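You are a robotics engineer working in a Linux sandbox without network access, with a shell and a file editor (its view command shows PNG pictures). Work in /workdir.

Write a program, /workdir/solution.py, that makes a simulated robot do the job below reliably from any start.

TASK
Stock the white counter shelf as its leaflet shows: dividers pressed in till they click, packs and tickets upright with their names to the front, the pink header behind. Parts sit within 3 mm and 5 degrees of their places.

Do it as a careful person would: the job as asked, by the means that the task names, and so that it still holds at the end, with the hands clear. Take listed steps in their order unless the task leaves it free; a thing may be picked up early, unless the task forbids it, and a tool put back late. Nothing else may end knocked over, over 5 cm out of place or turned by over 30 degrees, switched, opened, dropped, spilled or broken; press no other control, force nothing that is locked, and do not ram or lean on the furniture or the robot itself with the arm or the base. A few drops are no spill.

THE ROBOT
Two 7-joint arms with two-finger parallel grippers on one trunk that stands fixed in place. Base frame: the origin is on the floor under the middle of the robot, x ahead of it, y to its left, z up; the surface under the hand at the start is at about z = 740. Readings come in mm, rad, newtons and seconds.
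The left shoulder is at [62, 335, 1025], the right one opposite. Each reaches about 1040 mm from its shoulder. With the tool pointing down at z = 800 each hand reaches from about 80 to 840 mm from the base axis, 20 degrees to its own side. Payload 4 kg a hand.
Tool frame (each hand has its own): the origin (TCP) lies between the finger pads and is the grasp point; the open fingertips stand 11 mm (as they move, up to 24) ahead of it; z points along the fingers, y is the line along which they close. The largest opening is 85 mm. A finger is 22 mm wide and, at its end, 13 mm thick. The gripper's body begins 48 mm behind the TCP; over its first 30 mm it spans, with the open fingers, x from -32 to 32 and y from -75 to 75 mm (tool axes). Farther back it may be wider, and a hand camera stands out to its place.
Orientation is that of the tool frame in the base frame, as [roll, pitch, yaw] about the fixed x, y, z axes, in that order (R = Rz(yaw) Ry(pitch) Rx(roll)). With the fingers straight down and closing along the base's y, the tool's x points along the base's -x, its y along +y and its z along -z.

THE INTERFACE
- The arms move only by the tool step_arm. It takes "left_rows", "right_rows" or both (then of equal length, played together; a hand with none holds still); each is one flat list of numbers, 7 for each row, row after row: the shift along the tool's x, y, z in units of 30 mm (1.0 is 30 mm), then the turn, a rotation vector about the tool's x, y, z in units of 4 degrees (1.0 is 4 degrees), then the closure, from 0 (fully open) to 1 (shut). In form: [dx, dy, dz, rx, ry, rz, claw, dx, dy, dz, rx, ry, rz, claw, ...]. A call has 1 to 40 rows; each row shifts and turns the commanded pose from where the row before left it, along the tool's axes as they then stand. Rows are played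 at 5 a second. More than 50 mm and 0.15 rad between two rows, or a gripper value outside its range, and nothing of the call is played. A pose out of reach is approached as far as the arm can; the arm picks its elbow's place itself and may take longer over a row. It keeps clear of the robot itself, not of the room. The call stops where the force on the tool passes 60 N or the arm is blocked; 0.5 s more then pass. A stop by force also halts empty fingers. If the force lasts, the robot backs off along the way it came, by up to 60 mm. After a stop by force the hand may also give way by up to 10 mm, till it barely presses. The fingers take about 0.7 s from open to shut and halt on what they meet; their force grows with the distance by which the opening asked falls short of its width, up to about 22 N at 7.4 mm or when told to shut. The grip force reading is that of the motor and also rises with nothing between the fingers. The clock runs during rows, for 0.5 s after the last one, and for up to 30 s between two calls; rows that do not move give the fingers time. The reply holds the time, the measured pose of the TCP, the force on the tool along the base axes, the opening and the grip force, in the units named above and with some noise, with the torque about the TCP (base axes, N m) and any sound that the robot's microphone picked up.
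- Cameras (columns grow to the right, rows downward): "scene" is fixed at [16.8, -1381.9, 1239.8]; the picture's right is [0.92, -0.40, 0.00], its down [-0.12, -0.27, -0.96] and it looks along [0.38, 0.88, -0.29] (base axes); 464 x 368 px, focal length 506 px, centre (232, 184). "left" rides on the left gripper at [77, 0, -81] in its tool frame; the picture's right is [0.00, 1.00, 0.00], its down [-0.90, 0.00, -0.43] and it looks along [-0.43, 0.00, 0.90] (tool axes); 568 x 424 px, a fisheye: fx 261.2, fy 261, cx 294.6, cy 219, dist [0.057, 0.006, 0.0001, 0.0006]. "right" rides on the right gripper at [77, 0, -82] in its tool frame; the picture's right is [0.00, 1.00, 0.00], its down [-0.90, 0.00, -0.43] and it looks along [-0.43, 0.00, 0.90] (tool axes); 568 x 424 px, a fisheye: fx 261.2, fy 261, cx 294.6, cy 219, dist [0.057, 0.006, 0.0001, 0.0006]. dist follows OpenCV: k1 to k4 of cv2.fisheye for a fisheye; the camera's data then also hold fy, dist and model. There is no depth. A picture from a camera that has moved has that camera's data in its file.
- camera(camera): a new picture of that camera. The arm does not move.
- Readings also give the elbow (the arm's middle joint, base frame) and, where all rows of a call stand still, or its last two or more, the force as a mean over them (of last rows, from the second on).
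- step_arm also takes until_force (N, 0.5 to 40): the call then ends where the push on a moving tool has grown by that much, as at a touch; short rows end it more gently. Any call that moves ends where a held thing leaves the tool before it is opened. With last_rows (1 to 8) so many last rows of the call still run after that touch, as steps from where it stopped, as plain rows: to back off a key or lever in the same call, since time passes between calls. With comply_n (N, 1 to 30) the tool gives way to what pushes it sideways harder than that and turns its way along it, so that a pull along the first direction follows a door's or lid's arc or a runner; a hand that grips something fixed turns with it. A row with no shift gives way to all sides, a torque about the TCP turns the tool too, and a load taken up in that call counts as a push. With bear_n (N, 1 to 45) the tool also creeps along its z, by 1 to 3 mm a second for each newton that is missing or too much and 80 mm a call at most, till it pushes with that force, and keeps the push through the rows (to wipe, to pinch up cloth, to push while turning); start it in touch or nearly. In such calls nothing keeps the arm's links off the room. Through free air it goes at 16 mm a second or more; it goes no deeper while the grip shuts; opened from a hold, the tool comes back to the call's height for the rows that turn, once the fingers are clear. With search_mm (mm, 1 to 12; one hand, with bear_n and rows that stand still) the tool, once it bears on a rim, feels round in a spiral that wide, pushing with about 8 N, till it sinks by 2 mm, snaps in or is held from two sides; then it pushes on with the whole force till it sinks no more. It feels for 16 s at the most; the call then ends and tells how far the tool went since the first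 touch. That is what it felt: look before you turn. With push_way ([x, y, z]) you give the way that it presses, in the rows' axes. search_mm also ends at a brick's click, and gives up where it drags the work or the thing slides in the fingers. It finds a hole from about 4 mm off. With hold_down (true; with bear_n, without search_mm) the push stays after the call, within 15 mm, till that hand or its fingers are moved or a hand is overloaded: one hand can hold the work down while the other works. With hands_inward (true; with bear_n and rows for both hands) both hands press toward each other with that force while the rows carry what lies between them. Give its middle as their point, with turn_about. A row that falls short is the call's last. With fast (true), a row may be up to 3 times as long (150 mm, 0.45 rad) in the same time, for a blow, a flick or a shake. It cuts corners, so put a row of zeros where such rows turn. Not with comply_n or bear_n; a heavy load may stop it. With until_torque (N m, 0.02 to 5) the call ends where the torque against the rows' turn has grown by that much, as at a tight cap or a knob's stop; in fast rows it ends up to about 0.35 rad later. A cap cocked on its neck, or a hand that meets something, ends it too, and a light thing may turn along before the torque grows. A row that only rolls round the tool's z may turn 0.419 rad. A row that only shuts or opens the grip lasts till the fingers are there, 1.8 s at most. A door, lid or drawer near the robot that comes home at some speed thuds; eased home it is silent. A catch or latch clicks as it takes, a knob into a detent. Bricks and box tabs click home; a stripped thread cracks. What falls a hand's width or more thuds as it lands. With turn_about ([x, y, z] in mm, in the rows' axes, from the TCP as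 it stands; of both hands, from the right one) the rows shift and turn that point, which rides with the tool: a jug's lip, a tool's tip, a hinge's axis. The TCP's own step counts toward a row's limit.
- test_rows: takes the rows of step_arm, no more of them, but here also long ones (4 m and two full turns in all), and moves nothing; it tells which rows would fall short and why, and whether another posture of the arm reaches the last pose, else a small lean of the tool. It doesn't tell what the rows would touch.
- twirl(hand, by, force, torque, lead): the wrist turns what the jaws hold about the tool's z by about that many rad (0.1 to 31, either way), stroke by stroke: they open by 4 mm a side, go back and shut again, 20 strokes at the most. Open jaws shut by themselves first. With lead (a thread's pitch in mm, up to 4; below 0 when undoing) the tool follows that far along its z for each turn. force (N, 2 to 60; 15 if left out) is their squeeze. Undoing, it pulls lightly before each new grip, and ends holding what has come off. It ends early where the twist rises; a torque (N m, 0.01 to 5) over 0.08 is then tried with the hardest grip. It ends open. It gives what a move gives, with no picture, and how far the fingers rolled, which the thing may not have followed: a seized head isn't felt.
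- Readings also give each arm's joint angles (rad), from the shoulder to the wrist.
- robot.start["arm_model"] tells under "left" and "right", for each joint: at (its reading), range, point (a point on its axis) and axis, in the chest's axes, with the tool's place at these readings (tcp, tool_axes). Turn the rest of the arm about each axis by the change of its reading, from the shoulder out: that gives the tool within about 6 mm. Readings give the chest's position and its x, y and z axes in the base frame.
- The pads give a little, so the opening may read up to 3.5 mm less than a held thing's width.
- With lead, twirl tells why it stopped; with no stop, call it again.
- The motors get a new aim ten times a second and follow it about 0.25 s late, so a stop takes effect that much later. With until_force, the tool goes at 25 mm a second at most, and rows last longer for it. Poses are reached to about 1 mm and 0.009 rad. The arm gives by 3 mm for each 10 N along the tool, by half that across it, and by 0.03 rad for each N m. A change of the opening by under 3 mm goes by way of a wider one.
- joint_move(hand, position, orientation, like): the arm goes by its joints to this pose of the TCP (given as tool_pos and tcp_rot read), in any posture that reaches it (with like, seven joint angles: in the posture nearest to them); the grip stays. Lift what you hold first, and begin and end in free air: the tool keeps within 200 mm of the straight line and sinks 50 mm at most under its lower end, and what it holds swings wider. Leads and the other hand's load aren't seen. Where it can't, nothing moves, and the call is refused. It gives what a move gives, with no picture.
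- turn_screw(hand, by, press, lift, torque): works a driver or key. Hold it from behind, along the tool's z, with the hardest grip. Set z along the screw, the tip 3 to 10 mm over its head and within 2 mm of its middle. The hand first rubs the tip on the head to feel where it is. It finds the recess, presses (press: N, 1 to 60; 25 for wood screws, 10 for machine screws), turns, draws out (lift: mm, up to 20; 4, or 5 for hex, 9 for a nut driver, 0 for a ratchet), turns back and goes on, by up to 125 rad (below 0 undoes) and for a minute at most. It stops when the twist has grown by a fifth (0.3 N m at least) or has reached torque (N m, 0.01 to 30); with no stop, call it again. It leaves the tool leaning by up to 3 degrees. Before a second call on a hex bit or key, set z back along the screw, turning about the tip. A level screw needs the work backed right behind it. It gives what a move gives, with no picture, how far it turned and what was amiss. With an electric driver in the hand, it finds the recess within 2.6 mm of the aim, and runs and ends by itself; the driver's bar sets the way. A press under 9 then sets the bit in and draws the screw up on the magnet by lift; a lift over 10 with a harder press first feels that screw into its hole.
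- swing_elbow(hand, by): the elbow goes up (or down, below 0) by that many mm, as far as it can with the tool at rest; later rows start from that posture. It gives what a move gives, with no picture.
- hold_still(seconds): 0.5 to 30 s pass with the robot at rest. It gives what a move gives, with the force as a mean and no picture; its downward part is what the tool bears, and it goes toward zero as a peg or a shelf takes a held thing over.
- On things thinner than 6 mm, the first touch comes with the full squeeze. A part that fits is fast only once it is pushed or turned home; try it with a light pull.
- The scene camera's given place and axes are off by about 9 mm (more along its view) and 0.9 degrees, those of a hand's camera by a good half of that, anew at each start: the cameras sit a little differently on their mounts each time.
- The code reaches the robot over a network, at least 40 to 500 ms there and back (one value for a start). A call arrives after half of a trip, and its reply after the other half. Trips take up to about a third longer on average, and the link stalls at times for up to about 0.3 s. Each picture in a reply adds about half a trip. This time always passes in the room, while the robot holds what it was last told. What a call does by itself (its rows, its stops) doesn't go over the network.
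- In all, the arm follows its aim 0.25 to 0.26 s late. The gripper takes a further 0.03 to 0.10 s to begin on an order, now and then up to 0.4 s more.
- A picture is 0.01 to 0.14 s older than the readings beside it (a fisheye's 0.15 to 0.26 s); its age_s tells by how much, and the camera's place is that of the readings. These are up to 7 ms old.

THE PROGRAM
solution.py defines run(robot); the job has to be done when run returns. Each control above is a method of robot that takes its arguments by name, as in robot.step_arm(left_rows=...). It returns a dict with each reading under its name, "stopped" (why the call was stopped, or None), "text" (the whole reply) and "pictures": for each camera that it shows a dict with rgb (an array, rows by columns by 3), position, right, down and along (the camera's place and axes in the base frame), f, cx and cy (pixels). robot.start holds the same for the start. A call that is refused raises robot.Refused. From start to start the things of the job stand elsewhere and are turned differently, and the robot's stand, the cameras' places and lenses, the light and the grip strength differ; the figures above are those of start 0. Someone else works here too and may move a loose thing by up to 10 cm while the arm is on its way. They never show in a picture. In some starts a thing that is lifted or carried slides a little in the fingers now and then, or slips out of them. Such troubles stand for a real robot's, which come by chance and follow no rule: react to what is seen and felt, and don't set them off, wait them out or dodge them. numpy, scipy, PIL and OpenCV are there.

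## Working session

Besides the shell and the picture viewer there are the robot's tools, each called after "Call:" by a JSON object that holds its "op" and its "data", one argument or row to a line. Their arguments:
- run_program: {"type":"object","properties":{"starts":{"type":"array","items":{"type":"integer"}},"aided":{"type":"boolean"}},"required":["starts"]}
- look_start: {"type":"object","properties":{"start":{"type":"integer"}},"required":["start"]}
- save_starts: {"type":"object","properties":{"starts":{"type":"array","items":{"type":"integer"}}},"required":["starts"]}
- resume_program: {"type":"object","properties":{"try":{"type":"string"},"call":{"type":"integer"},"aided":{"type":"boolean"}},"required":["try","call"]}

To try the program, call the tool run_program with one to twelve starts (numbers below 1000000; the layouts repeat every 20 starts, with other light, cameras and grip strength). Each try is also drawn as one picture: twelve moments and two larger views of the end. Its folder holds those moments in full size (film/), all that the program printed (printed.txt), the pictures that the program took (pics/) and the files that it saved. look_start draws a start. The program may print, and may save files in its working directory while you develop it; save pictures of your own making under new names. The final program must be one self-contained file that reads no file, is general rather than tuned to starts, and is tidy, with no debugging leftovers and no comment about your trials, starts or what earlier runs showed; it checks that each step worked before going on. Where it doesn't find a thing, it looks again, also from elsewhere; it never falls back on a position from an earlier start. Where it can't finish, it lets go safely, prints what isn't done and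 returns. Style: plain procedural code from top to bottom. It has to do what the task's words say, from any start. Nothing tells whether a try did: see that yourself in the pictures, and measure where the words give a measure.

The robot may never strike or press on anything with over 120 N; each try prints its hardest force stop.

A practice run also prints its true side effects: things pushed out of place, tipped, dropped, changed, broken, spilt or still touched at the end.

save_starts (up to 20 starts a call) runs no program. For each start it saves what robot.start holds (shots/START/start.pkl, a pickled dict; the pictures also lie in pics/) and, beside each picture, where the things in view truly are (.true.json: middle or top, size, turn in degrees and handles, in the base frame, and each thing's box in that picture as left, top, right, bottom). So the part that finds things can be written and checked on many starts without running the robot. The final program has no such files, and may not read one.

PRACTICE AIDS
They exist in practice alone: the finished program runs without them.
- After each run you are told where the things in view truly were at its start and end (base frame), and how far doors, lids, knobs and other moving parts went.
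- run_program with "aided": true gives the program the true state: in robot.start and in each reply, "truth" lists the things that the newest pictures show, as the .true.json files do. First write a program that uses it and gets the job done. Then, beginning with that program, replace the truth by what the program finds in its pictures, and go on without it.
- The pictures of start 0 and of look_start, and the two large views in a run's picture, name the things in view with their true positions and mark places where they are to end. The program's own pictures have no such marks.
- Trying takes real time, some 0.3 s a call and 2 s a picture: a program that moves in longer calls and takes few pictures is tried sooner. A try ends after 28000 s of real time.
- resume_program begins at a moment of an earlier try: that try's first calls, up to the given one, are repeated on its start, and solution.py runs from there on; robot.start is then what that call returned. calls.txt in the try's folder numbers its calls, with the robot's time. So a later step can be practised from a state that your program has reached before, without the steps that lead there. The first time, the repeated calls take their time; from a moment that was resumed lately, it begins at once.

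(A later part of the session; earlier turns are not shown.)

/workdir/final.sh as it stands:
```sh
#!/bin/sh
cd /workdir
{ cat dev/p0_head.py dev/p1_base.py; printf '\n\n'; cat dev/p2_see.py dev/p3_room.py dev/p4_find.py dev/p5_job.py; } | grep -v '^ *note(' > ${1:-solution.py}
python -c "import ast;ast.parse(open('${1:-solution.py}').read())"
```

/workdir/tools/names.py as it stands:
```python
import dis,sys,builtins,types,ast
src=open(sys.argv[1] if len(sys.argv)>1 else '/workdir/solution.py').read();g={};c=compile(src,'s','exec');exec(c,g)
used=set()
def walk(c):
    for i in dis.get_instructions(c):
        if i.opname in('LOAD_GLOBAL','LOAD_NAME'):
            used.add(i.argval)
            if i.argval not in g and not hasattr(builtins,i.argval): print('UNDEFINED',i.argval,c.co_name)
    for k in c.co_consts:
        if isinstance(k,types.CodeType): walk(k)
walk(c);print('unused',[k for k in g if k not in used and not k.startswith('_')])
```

```bash
cd /workdir; cp -r dev dev_032; ./final.sh; python tools/names.py; awk 'length>140' solution.py | wc -l; wc -l solution.py; sed -n 1,420p solution.py
```

```text
unused ['run']
0
1994 solution.py
"""Stocks the counter shelf: dividers, packs, tickets and header, in that order.

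The hand cameras first find the shelf and the parts. The right hand puts each part in by feel, and the
result is checked by click or by picture. The left hand fetches what the right one cannot reach or
take. A part that has been moved or has fallen is looked for and taken anew.

Lengths are in mm; poses are 4 x 4 matrices, in the base frame unless said otherwise.
"""
from contextlib import suppress
from functools import lru_cache, partial
from itertools import combinations, product

import numpy as np
import cv2
from scipy.ndimage import gaussian_filter, gaussian_gradient_magnitude
from scipy.spatial.transform import Rotation

inv = np.linalg.inv
norm = np.linalg.norm

FULL_OPENING = 85.0
HANDS = ('right', 'left')
SHOULDER = {'right': np.array([62, -335, 1025]), 'left': np.array([62, 335, 1025])}
WRIST_RANGE = 158.0
USUAL_JOINTS = [0.0, 0.3, -0.3, 1.65, 0.1, 1.25, 2.4]

robot = None
reading = {}
asked_opening = {}
mount = {}
wood_tone = {}
heard = []
wound_up = set()


class Mishap(Exception):
    """A step did not work out; the part has to be looked at anew."""


def shift(x=0.0, y=0.0, z=0.0):
    T = np.eye(4)
    T[:3, 3] = x, y, z
    return T


def turn(axis, degrees):
    T = np.eye(4)
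    T[:3, :3] = Rotation.from_euler(axis, degrees, degrees=True).as_matrix()
    return T


def twist(v):
    """The pose given by a shift (mm) and a rotation vector (rad)."""
    T = shift(*v[:3])
    T[:3, :3] = cv2.Rodrigues(np.array(v[3:6], float))[0]
    return T


def rotvec(T):
    return Rotation.from_matrix(T[:3, :3]).as_rotvec()


def apply(T, points):
    return np.asarray(points, float) @ T[:3, :3].T + T[:3, 3]


def apply_each(poses, points):
    return points @ poses[:, :3, :3].transpose(0, 2, 1) + poses[:, None, :3, 3]


def unit(v):
    return v / (norm(v, axis=-1, keepdims=True) + 1e-9)


def heading(T):
    """The turn about the vertical, in degrees, judged by the pose's y axis."""
    return np.degrees(np.arctan2(-T[..., 0, 1], T[..., 1, 1]))


def tilt(T):
    """How far the pose's z axis stands from upright, in degrees."""
    return np.degrees(np.arccos(np.clip(T[2, 2], -1, 1)))


def upward_axis(T):
    """That axis of the pose, or its opposite, which points upward the most, in the pose's own frame."""
    k = abs(T[2, :3]).argmax()
    return np.eye(3)[k] * np.sign(T[2, k])


def has_fallen(T):
    return upward_axis(T)[2] == 0


def on_its_head(T):
    return upward_axis(T)[2] < 0


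def on_its_end(T):
    return upward_axis(T)[0] != 0


def levelled(T):
    """The pose turned on the spot till its upward axis is vertical."""
    up = T[:3, :3] @ upward_axis(T)
    tip = twist(np.r_[0, 0, 0, unit(np.cross(up, [0, 0, 1])) * np.arccos(min(up[2], 1))])
    return shift(*T[:3, 3]) @ tip @ shift(*-T[:3, 3]) @ T


def apart(A, B):
    """Distance (mm) and angle (degrees) between two poses."""
    return norm(A[:3, 3] - B[:3, 3]), np.degrees(norm(rotvec(inv(A) @ B)))


DOWN, HALF_TURN = turn('y', 180), turn('z', 180)


def pointing_down(x, y, z, yaw):
    return shift(x, y, z) @ turn('z', yaw) @ DOWN


def straightened(T):
    return pointing_down(*T[:3, 3], heading(T))


def tool(hand):
    T = shift(*reading[hand + '_tool_pos'])
    T[:3, :3] = Rotation.from_euler('xyz', reading[hand + '_tcp_rot']).as_matrix()
    return T


def opening(hand):
    return reading[hand + '_gripper_width']


def bearing(hand, T):
    return np.degrees(np.arctan2(T[..., 1, 3] - SHOULDER[hand][1], T[..., 0, 3] - SHOULDER[hand][0]))


def wrist_turn(hand, T):
    """How far the wrist stands from the middle of its range, where the camera faces away from the shoulder."""
    return (heading(T) - bearing(hand, T)) % 360 - 180


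def wrist(T):
    return T[..., :3, 3] - 309.5 * T[..., :3, 2]


def extension(hand, T):
    return norm(wrist(T) - SHOULDER[hand], axis=-1)


def raised(hand, T, by):
    """The pose lifted, and drawn toward the shoulder as far as the arm needs for that."""
    arm = wrist(T) + [0, 0, by] - SHOULDER[hand]
    return shift(*unit(arm[:2]) * min(0, np.sqrt(722 ** 2 - arm[2] ** 2) - norm(arm[:2])), by) @ T


def in_reach(hand, T):
    off_the_trunk = wrist(T)[..., 0] > 200
    return (abs(extension(hand, T) - 489) < 233) & (abs(wrist_turn(hand, T)) < WRIST_RANGE) & off_the_trunk


def reaches(hand, *poses):
    return in_reach(hand, np.array(poses)).all()


def stretch(hand, A, B, speed):
    """Poses, one a row, that lead straight from A to B and start and end gently."""
    yaw_a, yaw_b = (bearing(hand, T) + wrist_turn(hand, T) for T in (A, B))
    lean_a, lean_b = turn('z', -yaw_a) @ A, turn('z', -yaw_b) @ B
    lean = rotvec(inv(lean_a) @ lean_b)
    length = max(norm(B[:3, 3] - A[:3, 3]), 320 * (np.radians(abs(yaw_b - yaw_a)) + norm(lean)))
    sizes = np.ones(1)
    while sizes.sum() < length:
        k = np.arange(len(sizes) + 1)
        sizes = np.minimum(speed, np.minimum(6 * 2.0 ** k, 1.5 * 2.0 ** k[::-1]))
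    poses = []
    for s in np.cumsum(sizes) / sizes.sum():
        T = turn('z', yaw_a + s * (yaw_b - yaw_a)) @ lean_a @ twist(np.r_[0, 0, 0, s * lean])
        T[:3, 3] = A[:3, 3] + s * (B[:3, 3] - A[:3, 3])
        poses.append(T)
    return poses


def way_through(hand, goals, speed):
    poses = [tool(hand)]
    for goal in goals:
        poses += stretch(hand, poses[-1], goal, speed)
    return poses[1:]


def rows_through(hand, poses):
    """The rows, as one flat list, that take the tool from where it is through these poses."""
    rows = []
    for A, B in zip([tool(hand)] + poses, poses):
        step = inv(A) @ B
        rows += [*(step[:3, 3] / 30), *(np.degrees(rotvec(step)) / 4), 1 - asked_opening[hand] / FULL_OPENING]
    return [float(value) for value in rows]


def take(reply):
    reading.update(reply)
    heard.append(str(reply.get('heard', '')))
    if 'left the tool' in (reply['stopped'] or ''):
        raise Mishap('the part slipped out of the fingers')
    return not reply['stopped']


def play(hand, poses, **options):
    """Takes the tool through these poses and tells whether nothing stopped it."""
    for i in range(0, len(poses), 39):
        piece = poses[i:i + 39]
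        if not take(robot.step_arm(**{hand + '_rows': rows_through(hand, piece + piece[-1:])}, **options)):
            return False
        if np.any(np.greater(apart(tool(hand), piece[-1]), (13, 6))):
            wound_up.add(hand)
            raise Mishap(f'the {hand} hand fell short')
    return True


def move(hand, *goals, speed=42.0):
    if not play(hand, way_through(hand, goals, speed)):
        raise Mishap(f'the {hand} hand was stopped')


def take_posture(hand, T):
    """Takes the empty hand to a pose in free air, with the arm in the posture that its reach is reckoned for."""
    for rise, fraction in product((0, 80), (0, 0.5, 1)):
        by_way_of = shift(z=rise) @ T @ turn('z', fraction * wrist_turn(hand, T))
        with suppress(robot.Refused):
            take(robot.joint_move(hand=hand, position=by_way_of[:3, 3].tolist(), like=USUAL_JOINTS,
                                  orientation=Rotation.from_matrix(by_way_of[:3, :3]).as_euler('xyz').tolist()))
            break
    move(hand, T)
    wound_up.discard(hand)


def can_move(hand, *goals):
    poses = way_through(hand, goals, 42)
    return 'every row is in reach' in robot.test_rows(**{hand + '_rows': rows_through(hand, poses[::-3][:40][::-1])})['text']


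def settle(hand, goal, within=0.8):
    """Takes out what is left of the error after a move, unless something is in the way."""
    for _ in range(4):
        distance, angle = apart(tool(hand), goal)
        resistance = unit((tool(hand) - goal)[:3, 3]) @ reading[hand + '_ft_force']
        if (distance > within or angle > within / 2) and resistance < 2.5:
            move(hand, goal, speed=6)


def feel(hand, goal, force, speed):
    """Goes toward the goal and tells whether the tool met something; a touch counts when it repeats or clicks."""
    for _ in range(8):
        before = tool(hand)
        if play(hand, way_through(hand, [goal], speed), until_force=force):
            return False
        if apart(before, tool(hand))[0] < 1.2 or 'snap' in heard[-1]:
            break
    return True


def set_opening(hand, width):
    asked_opening[hand] = float(np.clip(width, 0, FULL_OPENING))
    with suppress(Mishap):
        play(hand, [tool(hand)])


# Shapes. A box is its lowest and its highest corner. The shelf's frame lies on the table under the
# middle of its lanes, a part's frame in its middle; x is the width, y points to the back, z up.

TABLE = 740.0
LANES = {'white': -144.0, 'yellow': -48.0, 'blue': 48.0, 'black': 144.0}
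CORNERS = np.array([[x, y, z] for x in (0, 1) for y in (0, 1) for z in (0, 1)])


def box(x0, x1, y0, y1, z0, z1):
    return np.array([[x0, y0, z0], [x1, y1, z1]], float)


def centred(*size):
    return np.outer([-0.5, 0.5], size)


def grown(b, by):
    return b + np.outer([-1, 1], np.ones(3) * by)


def corners(b):
    return b[0] + CORNERS * (b[1] - b[0])


def lattice(b, step):
    """Points that fill a box up to its faces."""
    axes = [np.linspace(low, high, int(np.ceil((high - low) / step)) + 1) for low, high in b.T]
    return np.stack(np.meshgrid(*axes), -1).reshape(-1, 3)


def frame_of(b, step):
    """Points along a box's twelve edges."""
    points = lattice(b, step)
    return points[(np.isclose(points, b[0]) | np.isclose(points, b[1])).sum(1) >= 2]


def pillow():
    """Points on a pack: a box with round edges and slightly bulging sides."""
    half, radius = np.array([37.3, 21.6, 35.7]), 9.5
    p = np.sin(lattice(centred(2, 2, 2), 0.17) * np.pi / 2)
    p = p[abs(p).max(1) > 0.999] * half
    core = np.clip(p, radius - half, half - radius)
    p = core + radius * unit(p - core)
    return p * (1 - (p / half) ** 2 @ [[0, 0.035, 0], [0.04, 0, 0], [0, 0.075, 0]])


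def blade():
    arc = np.radians(np.arange(0, 91, 18))
    side = np.r_[[[59, -18]], np.c_[48 + 11 * np.cos(arc), 15 + 11 * np.sin(arc)]]
    return np.array([[x, sign * y, z] for x in (-1.5, 1.5) for sign in (-1, 1) for y, z in side])


SHELF_WALLS = [box(-196, 196, -80.5, 73.5, 0, 10), box(-196, 196, -66.5, -62.5, 0, 28),
               box(-196, -192, -66.5, 62.5, 0, 60), box(192, 196, -66.5, 62.5, 0, 60),
               box(-196, 196, 62.5, 73.5, 0, 75), box(-93.7, 93.7, 62.5, 73.5, 0, 91)]
SHELF_WALLS += [box(u - 31.4, u + 31.4, -79.9, -70.1, 0, 22) for u in LANES.values()]
SHELF_SLOTS = [box(-91.2, 91.2, 64.8, 71.2, 75, 91)]
SHELF_SLOTS += [box(u - 28.8, u + 28.8, -77.3, -72.7, 11, 22) for u in LANES.values()]
SHELF_BOXES = SHELF_WALLS + [box(-192, 192, -62.5, 62.5, 0, 20)]

SIZE = {'divider': (12, 123, 52), 'pack': (84, 44, 71.5), 'ticket': (56, 3, 36), 'header': (180, 4, 62)}
PIECES = {'divider': [blade(), corners(box(-6, 6, -61.5, 61.5, -26, -18))],
          'pack': [pillow()],
          'ticket': [corners(centred(*SIZE['ticket']))],
          'header': [corners(centred(*SIZE['header']))],
          'shelf': [corners(b) for b in SHELF_BOXES]}
BOXES = {kind: [np.array([p.min(0), p.max(0)]) for p in pieces] for kind, pieces in PIECES.items()}
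BOXES.update({'pack': [centred(*SIZE['pack'])], 'table': [box(-2000, 2000, -2000, 2000, -50, 0)],
              'leaflet': [box(-210, 210, -3, 6, z, z + 39) for z in range(0, 310, 39)],
              'ticket rack': [box(-31.5, 31.5, -5, 5, -26, -6), box(-52, 52, -18, 18, -26, -18)],
              'header rack': [box(-93, 93, -5.5, 5.5, -39, -15), box(-106, 106, -18, 18, -39, -31)]})
CORE = {'divider': (5, 120, 52), 'pack': (72, 41, 68), 'ticket': (56, 3, 36), 'header': (180, 4, 62),
        'shelf': (392, 150, 56)}
STRIPE = np.array([[-34, -15.6, 34.7], [34, -15.6, 34.7], [34, -9.8, 35.7], [-34, -9.8, 35.7]])
CHANCE = np.random.default_rng(0)
SEEDS = 9000


def fingertip(width):
    """How far the fingertips stand ahead of the TCP at this opening."""
    return 24.3 - 57 * (1 - np.sqrt(1 - ((width / 2 - 6) / 57) ** 2))


def gripper_boxes(width):
    """Boxes in the tool frame that hold the fingers, their links and the gripper's body."""
    w, tip = width / 2, fingertip(width)
    side = [box(-11, 11, w, w + 13, tip - 20, tip), box(-11, 11, w, w + 16, tip - 40, tip - 20),
            box(-14, 14, w, w + 32, tip - 58, tip - 40), box(-20, 20, 0.6 * w, w + 10, tip - 75, tip - 45),
            box(-20, 20, 12, 72, -100, tip - 66)]
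    return side + [b[::-1] * [0, -1, 0] + b * [1, 0, 1] for b in side] + [box(-38, 38, -45, 45, -150, -72)]


# Pictures. Colours are told apart by log(R/G), log(G/B) and log brightness, all taken against the
# table's wood; each shade has a middle and a spread.

SHADES = [('wood', (0, 0, 0), (0.06, 0.08, 0.45)), ('wood', (0.12, 0.12, -0.8), (0.06, 0.1, 0.45)),
          ('white', (-0.22, -0.35, 0.55), (0.08, 0.08, 0.35)), ('white', (-0.2, -0.32, -0.02), (0.08, 0.08, 0.22)),
          ('black', (-0.2, -0.32, -0.88), (0.1, 0.1, 0.32)), ('black', (-0.07, -0.12, -1.25), (0.08, 0.11, 0.33)),
          ('blue', (-0.66, -0.63, 0.15), (0.14, 0.09, 0.5)), ('yellow', (-0.1, 0.38, 0.2), (0.05, 0.14, 0.5)),
          ('pink', (0.55, -0.62, 0.1), (0.22, 0.13, 0.5)), ('teal', (-0.7, -0.28, -0.1), (0.2, 0.07, 0.5)),
          ('orange', (0.2, 0.03, 0.25), (0.06, 0.1, 0.35)), ('ochre', (0.04, 0.39, 0.05), (0.04, 0.12, 0.4))]
GREYS = ['white', 'black']
STRIPES = {'white': 'orange', 'yellow': 'ochre', 'blue': 'white', 'black': 'teal'}


def tones(picture):
    r, g, b = np.log(cv2.GaussianBlur(picture['rgb'].astype(np.float32), (0, 0), 0.6) + 6).transpose(2, 0, 1)
    return np.dstack([r - g, g - b, (r + g + b) / 3])


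def look(hand):
    picture = robot.camera(camera=hand)['pictures'][hand]
    pose = shift(*picture['position'])
    pose[:3, :3] = Rotation.from_matrix(np.c_[picture['right'], picture['down'], picture['along']]).as_matrix()
    tone = tones(picture)
    view = {'hand': hand, 'pose': pose, 'picture': picture, 'tones': tone, 'tool': tool(hand), 'opening': opening(hand)}
    if hand not in wood_tone:
        wood_tone[hand] = np.median(tone[(abs(tone[..., :2] - [0.28, 0.42]) < [0.2, 0.24]).all(2)], 0)
    odds = {}
    for colour, middle, spread in SHADES:
        distance = (((tone - np.float32(wood_tone[hand] + middle)) / np.float32(spread)) ** 2).sum(2)
        odds[colour] = odds.get(colour, 0) + (1 + distance / 6) ** -5
    total = sum(odds.values())
    view['shares'] = {colour: (255 * odd / total).astype(np.uint8) for colour, odd in odds.items()}
    return view


def share(view, colours):
    """For each pixel, how likely it is to be of one of these colours."""
    return sum(view['shares'][colour].astype(np.float32) for colour in set(colours)) / 255


def eye(view):
    return view['pose'] @ mount[view['hand']]


def project(view, points, camera=None):
    picture = view['picture']
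    p = apply(inv(eye(view) if camera is None else camera), points)
    r = np.hypot(p[..., 0], p[..., 1]) + 1e-9
    angle = np.arctan2(r, p[..., 2])
    scale = angle * np.polyval([*picture['dist'][::-1], 1], angle ** 2) / r
    return p[..., :2] * scale[..., None] * [picture['f'], picture['fy']] + [picture['cx'] - 0.5, picture['cy'] - 0.5]


def sample(image, pixels, mode=cv2.INTER_LINEAR):
    return cv2.remap(image, pixels.astype(np.float32), None, mode)


def crosses(points, origins, boxes):
    """Which of the segments from the points to the origins pass through a box."""
```

```bash
cd /workdir/tools; ls ../runs | tail -15; OMP_NUM_THREADS=1 timeout 300 python check.py 032 2>&1 | tail -60
```

```text
031_start88
031_start89
032_start102
032_start106
032_start110
032_start111
032_start112
032_start113
032_start114
032_start115
032_start116
032_start117
032_start118
032_start119
ends
032_start102 16 things; worst 1.6 mm (yellow travel pack), 0.7 deg (white lane ticket) 
032_start106 16 things; worst 1.5 mm (blue travel pack), 0.9 deg (yellow travel pack) 
032_start110 16 things; worst 2.3 mm (blue travel pack), 0.5 deg (yellow travel pack) 
032_start111 16 things; worst 2.0 mm (black travel pack), 0.7 deg (yellow travel pack) 
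032_start112 16 things; worst 1.3 mm (yellow travel pack), 0.0 deg (counter shelf) 
032_start113 16 things; worst 2.2 mm (blue travel pack), 0.6 deg (yellow travel pack) 
032_start114 16 things; worst 2.0 mm (black travel pack), 0.9 deg (white lane ticket) 
032_start115 16 things; worst 2.0 mm (blue travel pack), 0.2 deg (counter shelf) 
032_start116 16 things; worst 2.0 mm (yellow travel pack), 0.1 deg (counter shelf) 
032_start117 17 things; worst 1.7 mm (black travel pack), 1.0 deg (white lane ticket) 
032_start118 16 things; worst 1.5 mm (yellow travel pack), 0.6 deg (white travel pack) 
032_start119 16 things; worst 2.0 mm (white travel pack), 0.9 deg (yellow travel pack) 
rear u v, front u v, measured-true (front) u v
[ 0.04 -0.62  0.05 -0.4   0.16 -0.06] [0.77 0.66 0.88 0.81 0.7  0.72]
```

```bash
cd /workdir; sed -n 420,860p solution.py
```

```text
    """Which of the segments from the points to the origins pass through a box."""
    way = origins - points + 1e-9
    hit = np.zeros(way.shape[:-1], bool)
    for low, high in boxes:
        a, b = (low - points) / way, (high - points) / way
        enter, leave = np.minimum(a, b).max(-1), np.maximum(a, b).min(-1)
        hit |= (leave > np.maximum(enter, 0)) & (enter < 1)
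    return hit


def hidden(points, origin, pose, boxes, margin):
    return crosses(apply(inv(pose), points), apply(inv(pose), origin), [grown(b, margin) for b in boxes])


def cover(mask, view, pose, boxes):
    """Clears the pixels of the mask in which these boxes appear."""
    for b in boxes:
        pixels = project(view, apply(pose, frame_of(b, 25)))
        cv2.fillConvexPoly(mask, cv2.convexHull(np.round(pixels).astype(np.int32)), 0)


def clear_pixels(view):
    """A mask of the pixels that show neither the gripper nor the dark rim of the lens."""
    if 'clear' not in view:
        picture = view['picture']
        mask = np.zeros(picture['rgb'].shape[:2], np.uint8)
        cv2.circle(mask, (round(picture['cx']), round(picture['cy'])), round(1.12 * picture['f']), 1, -1)
        cover(mask, view, view['tool'], gripper_boxes(view['opening']))
        view['clear'] = cv2.erode(mask, np.ones((5, 5), np.uint8), borderValue=0)
    return view['clear']


# Fitting shapes to the edges in pictures.

def along_ring(ring, step):
    """Points along a closed chain of corners, each with the chain's direction there."""
    ways = np.roll(ring, -1, 0) - ring
    lengths = norm(ways, axis=1) + 1e-9
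    ends = np.cumsum(lengths)
    s = np.arange(step / 2, ends[-1], step)
    k = np.searchsorted(ends, s)
    ways = ways[k] / lengths[k, None]
    return ring[k] + (s - ends[k] + lengths[k])[:, None] * ways, ways


def outline(kind, origin, step):
    """Points on a shape's outline as seen from the origin, with the shape to their left."""
    found = []
    for i, piece in enumerate(PIECES[kind]):
        rays = piece - origin
        ahead = (rays / norm(rays, axis=1, keepdims=True)).mean(0)
        first = np.cross(ahead, np.eye(3)[abs(ahead).argmin()])
        flat = rays @ np.c_[first, np.cross(ahead, first)] / (rays @ ahead).clip(1e-3)[:, None]
        hull = cv2.convexHull(flat.astype(np.float32), clockwise=True, returnPoints=False)[:, 0]
        points, ways = along_ring(piece[hull], step)
        outward = np.cross(points - origin, ways)
        beside = points + 0.7 * outward / (norm(outward, axis=1, keepdims=True) + 1e-9)
        free = ~crosses(origin + 9 * (beside - origin), origin, BOXES[kind][:i] + BOXES[kind][i + 1:])
        found.append((points[free], ways[free]))
    return tuple(np.concatenate(a) for a in zip(*found))


def shelf_rims(origin):
    """Points on those upper edges of the shelf that show from the origin, with the top face to their left."""
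    rims = [along_ring(corners(b)[[3, 7, 5, 1]], 5) for b in SHELF_SLOTS]
    for b in SHELF_WALLS:
        points, ways = along_ring(corners(b)[[1, 5, 7, 3]], 5)
        beside = points + np.cross(ways, [0, 0, 1]) - [0, 0, 0.5]
        free = ~crosses(beside, beside + 0.01, SHELF_BOXES)
        rims.append((points[free], ways[free]))
    points, ways = (np.concatenate(a) for a in zip(*rims))
    shown = ~crosses(points, origin, [grown(b, -0.25) for b in SHELF_BOXES])
    return points[shown], ways[shown]


def find_edges(view, image, pose, points, ways, reach):
    """Looks across each predicted edge point for the picture's edge; in a one-channel image, for a rising one.

    Gives the points for which one was found, their edge pixels, the directions across them, and how
    many points were in view."""
    pixels = project(view, apply(pose, points))
    along = project(view, apply(pose, points + ways)) - pixels
    along /= norm(along, axis=1, keepdims=True) + 1e-9
    across = along[:, ::-1] * [1, -1]
    steps = np.arange(-4 * reach - 2, 4 * reach + 3) / 4
    lines = pixels[:, None] + steps[:, None] * across[:, None]
    if not len(lines):
        return points, pixels, across, 0
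    values = sum(sample(image, lines + k * along[:, None], cv2.INTER_CUBIC) for k in (-1, 0, 1)) / 3
    change = values[:, 4:] - values[:, :-4]
    strength = change if image.ndim == 2 else norm(change, axis=2) / np.sqrt(3)
    k = strength[:, 1:-1].argmax(1) + 1
    before, peak, after = (strength[np.arange(len(k)), k + i] for i in (-1, 0, 1))
    offset = steps[k + 2] + 0.125 * (before - after) / (before - 2 * peak + after - 1e-9)
    seen = sample(clear_pixels(view), lines, cv2.INTER_NEAREST).all(1)
    found = seen & (peak > 4) & (peak > before) & (peak >= after)
    return points[found], (pixels + offset[:, None] * across)[found], across[found], seen.sum()


def solve(errors, start, give, scale):
    """Robust least squares; give tells how far each unknown may be expected to lie from zero."""
    x, free = np.array(start, float), np.flatnonzero(give)
    prior = (0.7 / np.asarray(give, float)[free]) ** 2
    for _ in range(4):
        e = errors(x)
        J = np.array([(errors(x + 1e-5 * d) - e) / 1e-5 for d in np.eye(len(x))[free]]).T
        weighted = J.T / (1 + (e / scale) ** 2)
        x[free] -= np.linalg.solve(weighted @ J + np.diag(prior), weighted @ e + prior * x[free])
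    return x, errors(x)


def edge_errors(matches, pose, mounted=None):
    return np.concatenate([((project(view, apply(pose, points), mounted if mounted is None else view['pose'] @ mounted) - pixels)
                            * across).sum(1) for view, points, pixels, across, _ in matches])


def in_the_way(view, points, others):
    """Which of the points lie behind one of the other things, or next to its outline."""
    origin = eye(view)[:3, 3]
    blocked = np.zeros(len(points), bool)
    for other in others:
        if norm(other['pose'][:2, 3] - points[:, :2], axis=1).min(initial=1e9) < 320:
            blocked |= hidden(points + 2 * unit(origin - points), origin, other['pose'], BOXES[other['kind']], 1.0)
    return blocked


def fit_shelf(views, guess, others=(), calibrate=False, doubt=30.0):
    """Fits the shelf's pose, known to within doubt, to one hand's views; with calibrate, also how that camera sits.

    The outline against the wood gives the rough fit, the rims the fine one."""
    hand, x = views[0]['hand'], np.zeros(12)
    mounted = mount[hand]
    give = np.r_[np.multiply([1, 1, 0, 0, 0, 0.004], doubt), np.multiply([3, 3, 5, 0.007, 0.007, 0.007], calibrate)]
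    for reach in (20, 10, 5) * (calibrate or doubt > 5) + (3, 3, 2, 1.5):
        pose, matches = guess @ twist(x), []
        for view in views:
            origin = apply(inv(pose), eye(view)[:3, 3])
            if reach > 3:
                points, ways = outline('shelf', origin, 4)
                image = -20 * share(view, ['wood'])
            else:
                points, ways = shelf_rims(origin)
                image = view['picture']['rgb'][..., 2].astype(np.float32)
            shown = ~in_the_way(view, apply(pose, points), others)
            matches.append((view, *find_edges(view, image, pose, points[shown], ways[shown], reach)))
        if sum(len(match[1]) for match in matches) < 30:
            return guess, 0.0
        x, e = solve(lambda x: edge_errors(matches, guess @ twist(x), mounted @ twist(x[6:])), x, give, 0.25 * reach)
        mount[hand] = mounted @ twist(x[6:])
        for view in views * calibrate:
            view.pop('clear', None)
    return guess @ twist(x), (abs(e) < 1).sum() / sum(match[-1] for match in matches)


def colours_of(part):
    """The colours that a part's body may show in the light or in the shade, its own first; a ticket's back is grey."""
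    own = list(LANES) if part['colour'] == 'mixed' else [part['colour']]
    own += ['ochre'] * ('yellow' in own)
    return own + [grey for grey in GREYS if part['kind'] in ('divider', 'ticket') and grey not in own]


def likeness(view, colours):
    """As share; but in front of the shelf, white tells nothing of a part whose own colour is another."""
    beside = np.ones(view['picture']['rgb'].shape[:2], np.uint8)
    if 'white' in colours[1:]:
        cover(beside, view, shelf['pose'], SHELF_BOXES)
    return share(view, colours) - share(view, ['white']) * (1 - beside)


def crease(kind, origin):
    """Points on the edge where a card's face meets its top; it lies close to the outline and is easily taken for it."""
    half = np.divide(SIZE[kind], 2)
    edge = lattice(box(-1, 1, 1, 1, 1, 1) * half * [1, np.sign(origin[1]), 1], 2.5)
    shown = np.full(len(edge), origin[2] > half[2] and abs(origin[1]) > 0.2 * norm(origin))
    return edge[shown], np.tile([1.0, 0, 0], (shown.sum(), 1))


def fit_part(part, views, guess, give, others=(), within=12, about=None):
    """Fits a part's outline to the views, from within so many pixels: first to its colour, then to edges of any kind.

    Give is its freedom along and about the base's axes, or those of about. Gives the pose and the share of
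    the outline that lies on an edge."""
    about = shift(*guess[:3, 3]) if about is None else about
    x, rest = np.zeros(6), inv(about) @ guess
    stripe = [STRIPES[part['colour']]] if part['kind'] == 'pack' else []
    for reach in [reach for reach in (12, 7, 4.5, 4, 3, 2, 1.5) if reach <= within]:
        pose, matches = about @ twist(x) @ rest, []
        for view in views:
            origin = apply(inv(pose), eye(view)[:3, 3])
            contours = [(*outline(part['kind'], origin, 2.5), colours_of(part) + stripe)]
            if stripe and unit(origin - STRIPE[0])[2] > 0.4:
                contours.append((*along_ring(STRIPE, 1.5), stripe))
            if within <= 2:
                contours.append((*crease(part['kind'], origin), None))
            for points, ways, colours in contours:
                shown = ~in_the_way(view, apply(pose, points), others)
                image = 20 * likeness(view, colours) if reach > 4 else view['picture']['rgb'].astype(np.float32)
                matches.append((view, *find_edges(view, image, pose, points[shown], ways[shown], reach)))
        if sum(len(match[1]) for match in matches) < 12:
            return guess, 0.0
        x, e = solve(lambda x: edge_errors(matches, about @ twist(x) @ rest), x, give, 0.3 * reach)
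    return about @ twist(x) @ rest, (abs(e) < 1).sum() / sum(match[-1] for match in matches)


# Searching by colour. A pose scores by how much more of the colour lies inside its outline than around it.

def colour_maps(colours, views, others):
    """For each view where these colours are, and which pixels count: not those of known things of such colour."""
    maps = []
    for view in views:
        counts = clear_pixels(view).copy()
        for other in others:
            if other['colour'] in (colours[:1] if other['kind'] == 'shelf' else colours + ['mixed']):
                cover(counts, view, other['pose'], [grown(b, 1.5) for b in BOXES[other['kind']]])
        maps.append((view, np.dstack([likeness(view, colours) * counts, counts])))
    return maps


def edge_maps(maps):
    """The same kind of maps, of how sharply the pictures change."""
    edges = []
    for view, image in maps:
        counts = cv2.erode(image[..., 1], np.ones((7, 7)))
        slope = gaussian_gradient_magnitude(view['tones'][..., 2], 1.1)
        edges.append((view, np.dstack([np.minimum(slope / 0.03, 1) * counts, counts])))
    return edges


def mean_colour(maps, poses, points, half=None):
    """The colour's mean at these points for each pose, and in how many views they show.

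    With half, the points lie on the edges of a box of that half size, and only its outline counts."""
    placed, total = apply_each(poses, points), np.zeros((len(poses), 2))
    for view, image in maps:
        values = sample(image, project(view, placed))
        if half is not None:
            origin = np.einsum('nij,ni->nj', poses[:, :3, :3], eye(view)[:3, 3] - poses[:, :3, 3])
            facing = np.isclose(abs(points), half) & (np.sign(points) * origin[:, None] > half)
            values *= (facing.sum(2) == 1)[..., None]
        total += values.mean(1)
    return total[:, 0] / (total[:, 1] + 1e-6), total[:, 1]


def contrast(maps, kind, poses):
    core = centred(*CORE[kind])
    step = max(CORE[kind]) / 4
    inside, shown = mean_colour(maps, poses, lattice(core * 0.88, step))
    around, _ = mean_colour(maps, poses, frame_of(grown(core, 5), step), core[1] + 5)
    return (inside - around) * np.minimum(1, shown / min(2.0, 0.7 * len(maps)))


def climb(scoring, pose, loose, spreads):
    """Moves a pose over the table while its score grows; if loose, also up and down and out of level. Gives score and pose."""
    for spread in spreads:
        for _ in range(3):
            steps = CHANCE.normal(size=(81, 6)) * spread * np.array([1, 1, loose, loose / 40, loose / 40, 1 / 40])
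            steps[0] = 0
            tries = np.tile(pose, (len(steps), 1, 1))
            tries[:, :3, 3] += steps[:, :3]
            tries[:, :3, :3] = Rotation.from_rotvec(steps[:, 3:]).as_matrix() @ pose[:3, :3]
            scores = scoring(tries)
            pose = tries[scores.argmax()]
            if scores.max() < scores[0] + 0.02:
                break
    return scores.max(), pose


def search(kind, maps, spots, rests, loose=False, count=4):
    """The best matching poses, with their scores, among these ways to rest on these spots."""
    seeds = []
    for height in {round(rest[2, 3], 1) for rest in rests}:
        centres = np.array([shift(x, y, z + height) for x, y, z in spots])
        colour, shown = mean_colour(maps, centres, corners(centred(2, 2, 2)))
        around, _ = mean_colour(maps, centres, frame_of(centred(1.4, 1.4, 0) * max(CORE[kind]), max(CORE[kind]) / 2))
        likely = np.argsort((around / 2 - colour) * np.minimum(1, shown / min(2.0, 0.7 * len(maps))))[:SEEDS // len(rests)]
        seeds += [centres[likely] @ shift(z=-height) @ rest for rest in rests if round(rest[2, 3], 1) == height]
    seeds = np.concatenate(seeds)
    scoring = partial(contrast, maps, kind)
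    scores, found = scoring(seeds), []
    for _ in range(count):
        pose = seeds[scores.argmax()]
        scores[(norm(seeds[:, :3, 3] - pose[:3, 3], axis=1) < 20) & (abs(seeds[:, :3, :3] * pose[:3, :3]).sum(1).min(1) > 0.8)] = -1
        lengthwise = np.array([shift(*np.eye(3)[np.argmax(CORE[kind])] * step) for step in range(-60, 61, 4)])
        slid = climb(scoring, pose, loose, (5, 3.5))[1] @ lengthwise
        found.append(climb(scoring, slid[scoring(slid).argmax()], loose, (2.5, 1.5, 1)))
    return sorted(found, key=lambda item: -item[0])


def stripe_scores(part, views, poses):
    """How much more of its stripe's colour a pack has on the stripe than beside it, in each of these similar poses."""
    above = [view for view in views if unit(apply(inv(poses[0]), eye(view)[:3, 3]) - STRIPE[0])[2] > 0.25]
    maps = colour_maps([STRIPES[part['colour']]], above, [])
    line = lattice(box(-30, 30, -14, -11.5, 35.3, 35.3), 2.5)
    return mean_colour(maps, poses, line)[0] - mean_colour(maps, poses @ shift(y=8), line)[0]


# Print. The upper part of a front face is sampled on a grid, given in fractions of the part's size.

FACE = np.dstack(np.broadcast_arrays(np.linspace(-0.43, 0.43, 49), -0.5, np.linspace(0.42, -0.14, 21)[:, None]))


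def showing(part, pose, views):
    """The views that show a part's front in this pose, the best first."""
    points, found = apply(pose, FACE[::4, ::6].reshape(-1, 3) * CORE[part['kind']]), []
    for view in views:
        origin = apply(inv(pose), eye(view)[:3, 3])
        clear = sample(clear_pixels(view), project(view, points[None]), cv2.INTER_NEAREST)[0] > 0
        if unit(origin)[1] < -0.2 and (clear & ~in_the_way(view, points, [other for other in parts if other is not part])).mean() > 0.85:
            found.append((origin[1] / norm(origin) ** 3, view))
    return [view for _, view in sorted(found, key=lambda item: item[0])]


def face_tones(kind, view, poses):
    points = apply_each(poses, FACE.reshape(-1, 3) * CORE[kind])
    return sample(view['tones'], project(view, points)).reshape(-1, *FACE.shape)


def lettering(tone):
    return gaussian_filter(tone[..., 2], 1.2, axes=(-2, -1)) - gaussian_filter(tone[..., 2], 6, axes=(-2, -1))


def print_match(part, pose, views, unseen=0.0):
    """How well the print that a part shows about this pose agrees with the print that it showed at first.

    A faint pattern counts for little. The header has the same print on its back."""
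    sides = [pose, pose @ HALF_TURN][:1 + (part['kind'] == 'header')]
    seen = [lettering(face_tones(part['kind'], view, side[None])[0]) for side in sides for view in showing(part, side, views)]
    known = lettering(part['face'])[2:-2, 2:-2]
    return max((cv2.matchTemplate(letters, known, cv2.TM_CCOEFF_NORMED).max() * min(1, 2 * letters.std() / known.std())
                for letters in seen), default=unseen)


def barcode_score(part, views, pose):
    """How clearly a label stands out from the wrapper low on a pack's back, where its barcode is; from 0 to 1."""
    back, scores = pose @ turn('x', 180), []
    for view in showing(part, back, views)[:2]:
        band = face_tones('pack', view, back[None])[0, 4:10].mean(0)
        scores.append(min(norm(band[13:36].mean(0) - beside.mean(0)) for beside in (band[2:7], band[42:47])))
    return min(1, 3 * np.mean(scores or 0))


def print_scores(part, views, poses):
    """As print_match, but at exactly these poses, and as the mean of views that all show the face."""
    seen = lettering(np.array([face_tones(part['kind'], view, poses) for view in views])).reshape(len(views), len(poses), -1)
    return (unit(seen) @ unit(lettering(part['face']).ravel())).mean(0)


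def search_print(part, views, anchor):
    """The likeliest poses of a ticket that stands or leans near the anchor, found by its print in each view.

    One view tells the line of sight; along it, the ticket is put on each height that can bear it there."""
    grid = np.dstack(np.broadcast_arrays(np.arange(-130, 131), 0, np.arange(65, -66, -1)[:, None]))
    hits, poses = [], []
    for view, angle, lean in product(views, range(-30, 31, 15), range(-75, 46, 15)):
        plane, origin = anchor @ turn('z', angle) @ turn('x', lean), eye(view)[:3, 3]
        if unit(apply(inv(plane), origin))[1] < -0.25:
            pixels = project(view, apply(plane, grid))
            scores = cv2.matchTemplate(lettering(sample(view['tones'], pixels)), lettering(part['face']), cv2.TM_CCOEFF_NORMED)
            coloured = cv2.blur(sample(view['shares'][part['colour']] * clear_pixels(view), pixels), FACE.shape[1::-1], anchor=(0, 0))
            _, score, _, (column, row) = cv2.minMaxLoc(scores * (coloured[:scores.shape[0], :scores.shape[1]] > 70))
            hits.append((score, origin, plane @ shift(*grid[row, column] - FACE[0, 0] * CORE['ticket'])))
    for (_, origin, pose), height in product(sorted(hits, key=lambda hit: -hit[0])[:3], (0, 10.5, 21)):
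        sight = apply(pose, FACE.mean((0, 1)) * CORE['ticket']) - origin
        poses.append(shift(*sight * (TABLE + height - bottom('ticket', pose)) / sight[2]) @ pose)
    return poses


# The room as far as it is known. Each thing has a kind, a colour and a pose. A part also gets a place,
# and while it is carried, the hand and its pose in that hand's tool frame.

shelf = {'kind': 'shelf', 'colour': 'white'}
fixtures = [{'kind': 'table', 'colour': 'wood', 'pose': shift(z=TABLE)}]
parts = []
shunned = []
work_area = np.zeros((2, 3))
PARKED = {'right': pointing_down(400, -490, 1020, -65), 'left': pointing_down(410, 480, 1020, 65)}
MAP_ORIGIN, MAP_CELL, MAP_SIZE = np.array([0, -900]), 3.0, (350, 600)
# How high a carried part goes over the table and over other things, and the TCP for the knuckles to clear the packs.
CARRY_HEIGHT, CARRY_GAP, TCP_HEIGHT = 40.0, 18.0, 84.0


def name(part):
    return part['kind'] if part['kind'] == 'divider' else f"{part['colour']} {part['kind']}"


def places_of(part):
    """The places that the leaflet shows for such a part, in the shelf's frame, in the order of filling."""
    u = LANES.get(part['colour'])
    return {'divider': [(96, 0, 37), (0, 0, 37), (-96, 0, 37)], 'pack': [(u, 28.5, 55.75), (u, -29.5, 55.75)],
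            'ticket': [(u, -75, 29)], 'header': [(0, 68, 106)]}[part['kind']]


def in_bounds(points):
    """The nearest points on that stretch of the table which belongs to this job."""
    return np.clip(points, *work_area + [[-95, -145, 0], [200, 110, 0]])


def all_but(part=None):
    return [thing for thing in fixtures + parts if thing is not part and not thing.get('lost')]


def box_corners(kind, pose):
    return apply(pose, np.concatenate([corners(b) for b in BOXES[kind]]))


def bottom(kind, pose):
    return box_corners(kind, pose)[:, 2].min()


@lru_cache
def gripper_points(width):
    camera, wrist = box(38, 100, -28, 28, -125, -68), box(-46, 46, -46, 46, -330, -150)
    return np.concatenate([lattice(b, 6 if b[1, 2] > -50 else 16) for b in gripper_boxes(width) + [camera, wrist]])


def clearance(points, things):
    """How near the points come to any of the things, of which none counts as thinner than 9 mm; below zero inside one."""
    nearest = 60.0
    for thing in things:
        local = apply(inv(thing['pose']), points)
        low, high = local.min(0), local.max(0)
        for b in BOXES[thing['kind']]:
            b = grown(b, (9 - b[1] + b[0]).clip(0) / 2)
            if np.maximum(b[0] - high, low - b[1]).max() < nearest:
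                beyond = np.maximum(b[0] - local, local - b[1])
                nearest = min(nearest, (norm(beyond.clip(0), axis=1) + beyond.max(1).clip(max=0)).min())
    return nearest


def room_for(width, poses, things):
    return min(clearance(apply(T, gripper_points(round(width))), things) for T in poses)


def travel(hand, goal):
    """Takes the empty hand to the goal, above everything and, where the leaflet is in the way, in front of it."""
    if hand in wound_up:
        unwind(hand)
    here, width = tool(hand), asked_opening[hand]
    if max(apart(here, goal)) < 15:
        return move(hand, goal)
    tallest = max([TABLE + 92] + [box_corners(part['kind'], part['pose'])[:, 2].max() for part in parts])
```

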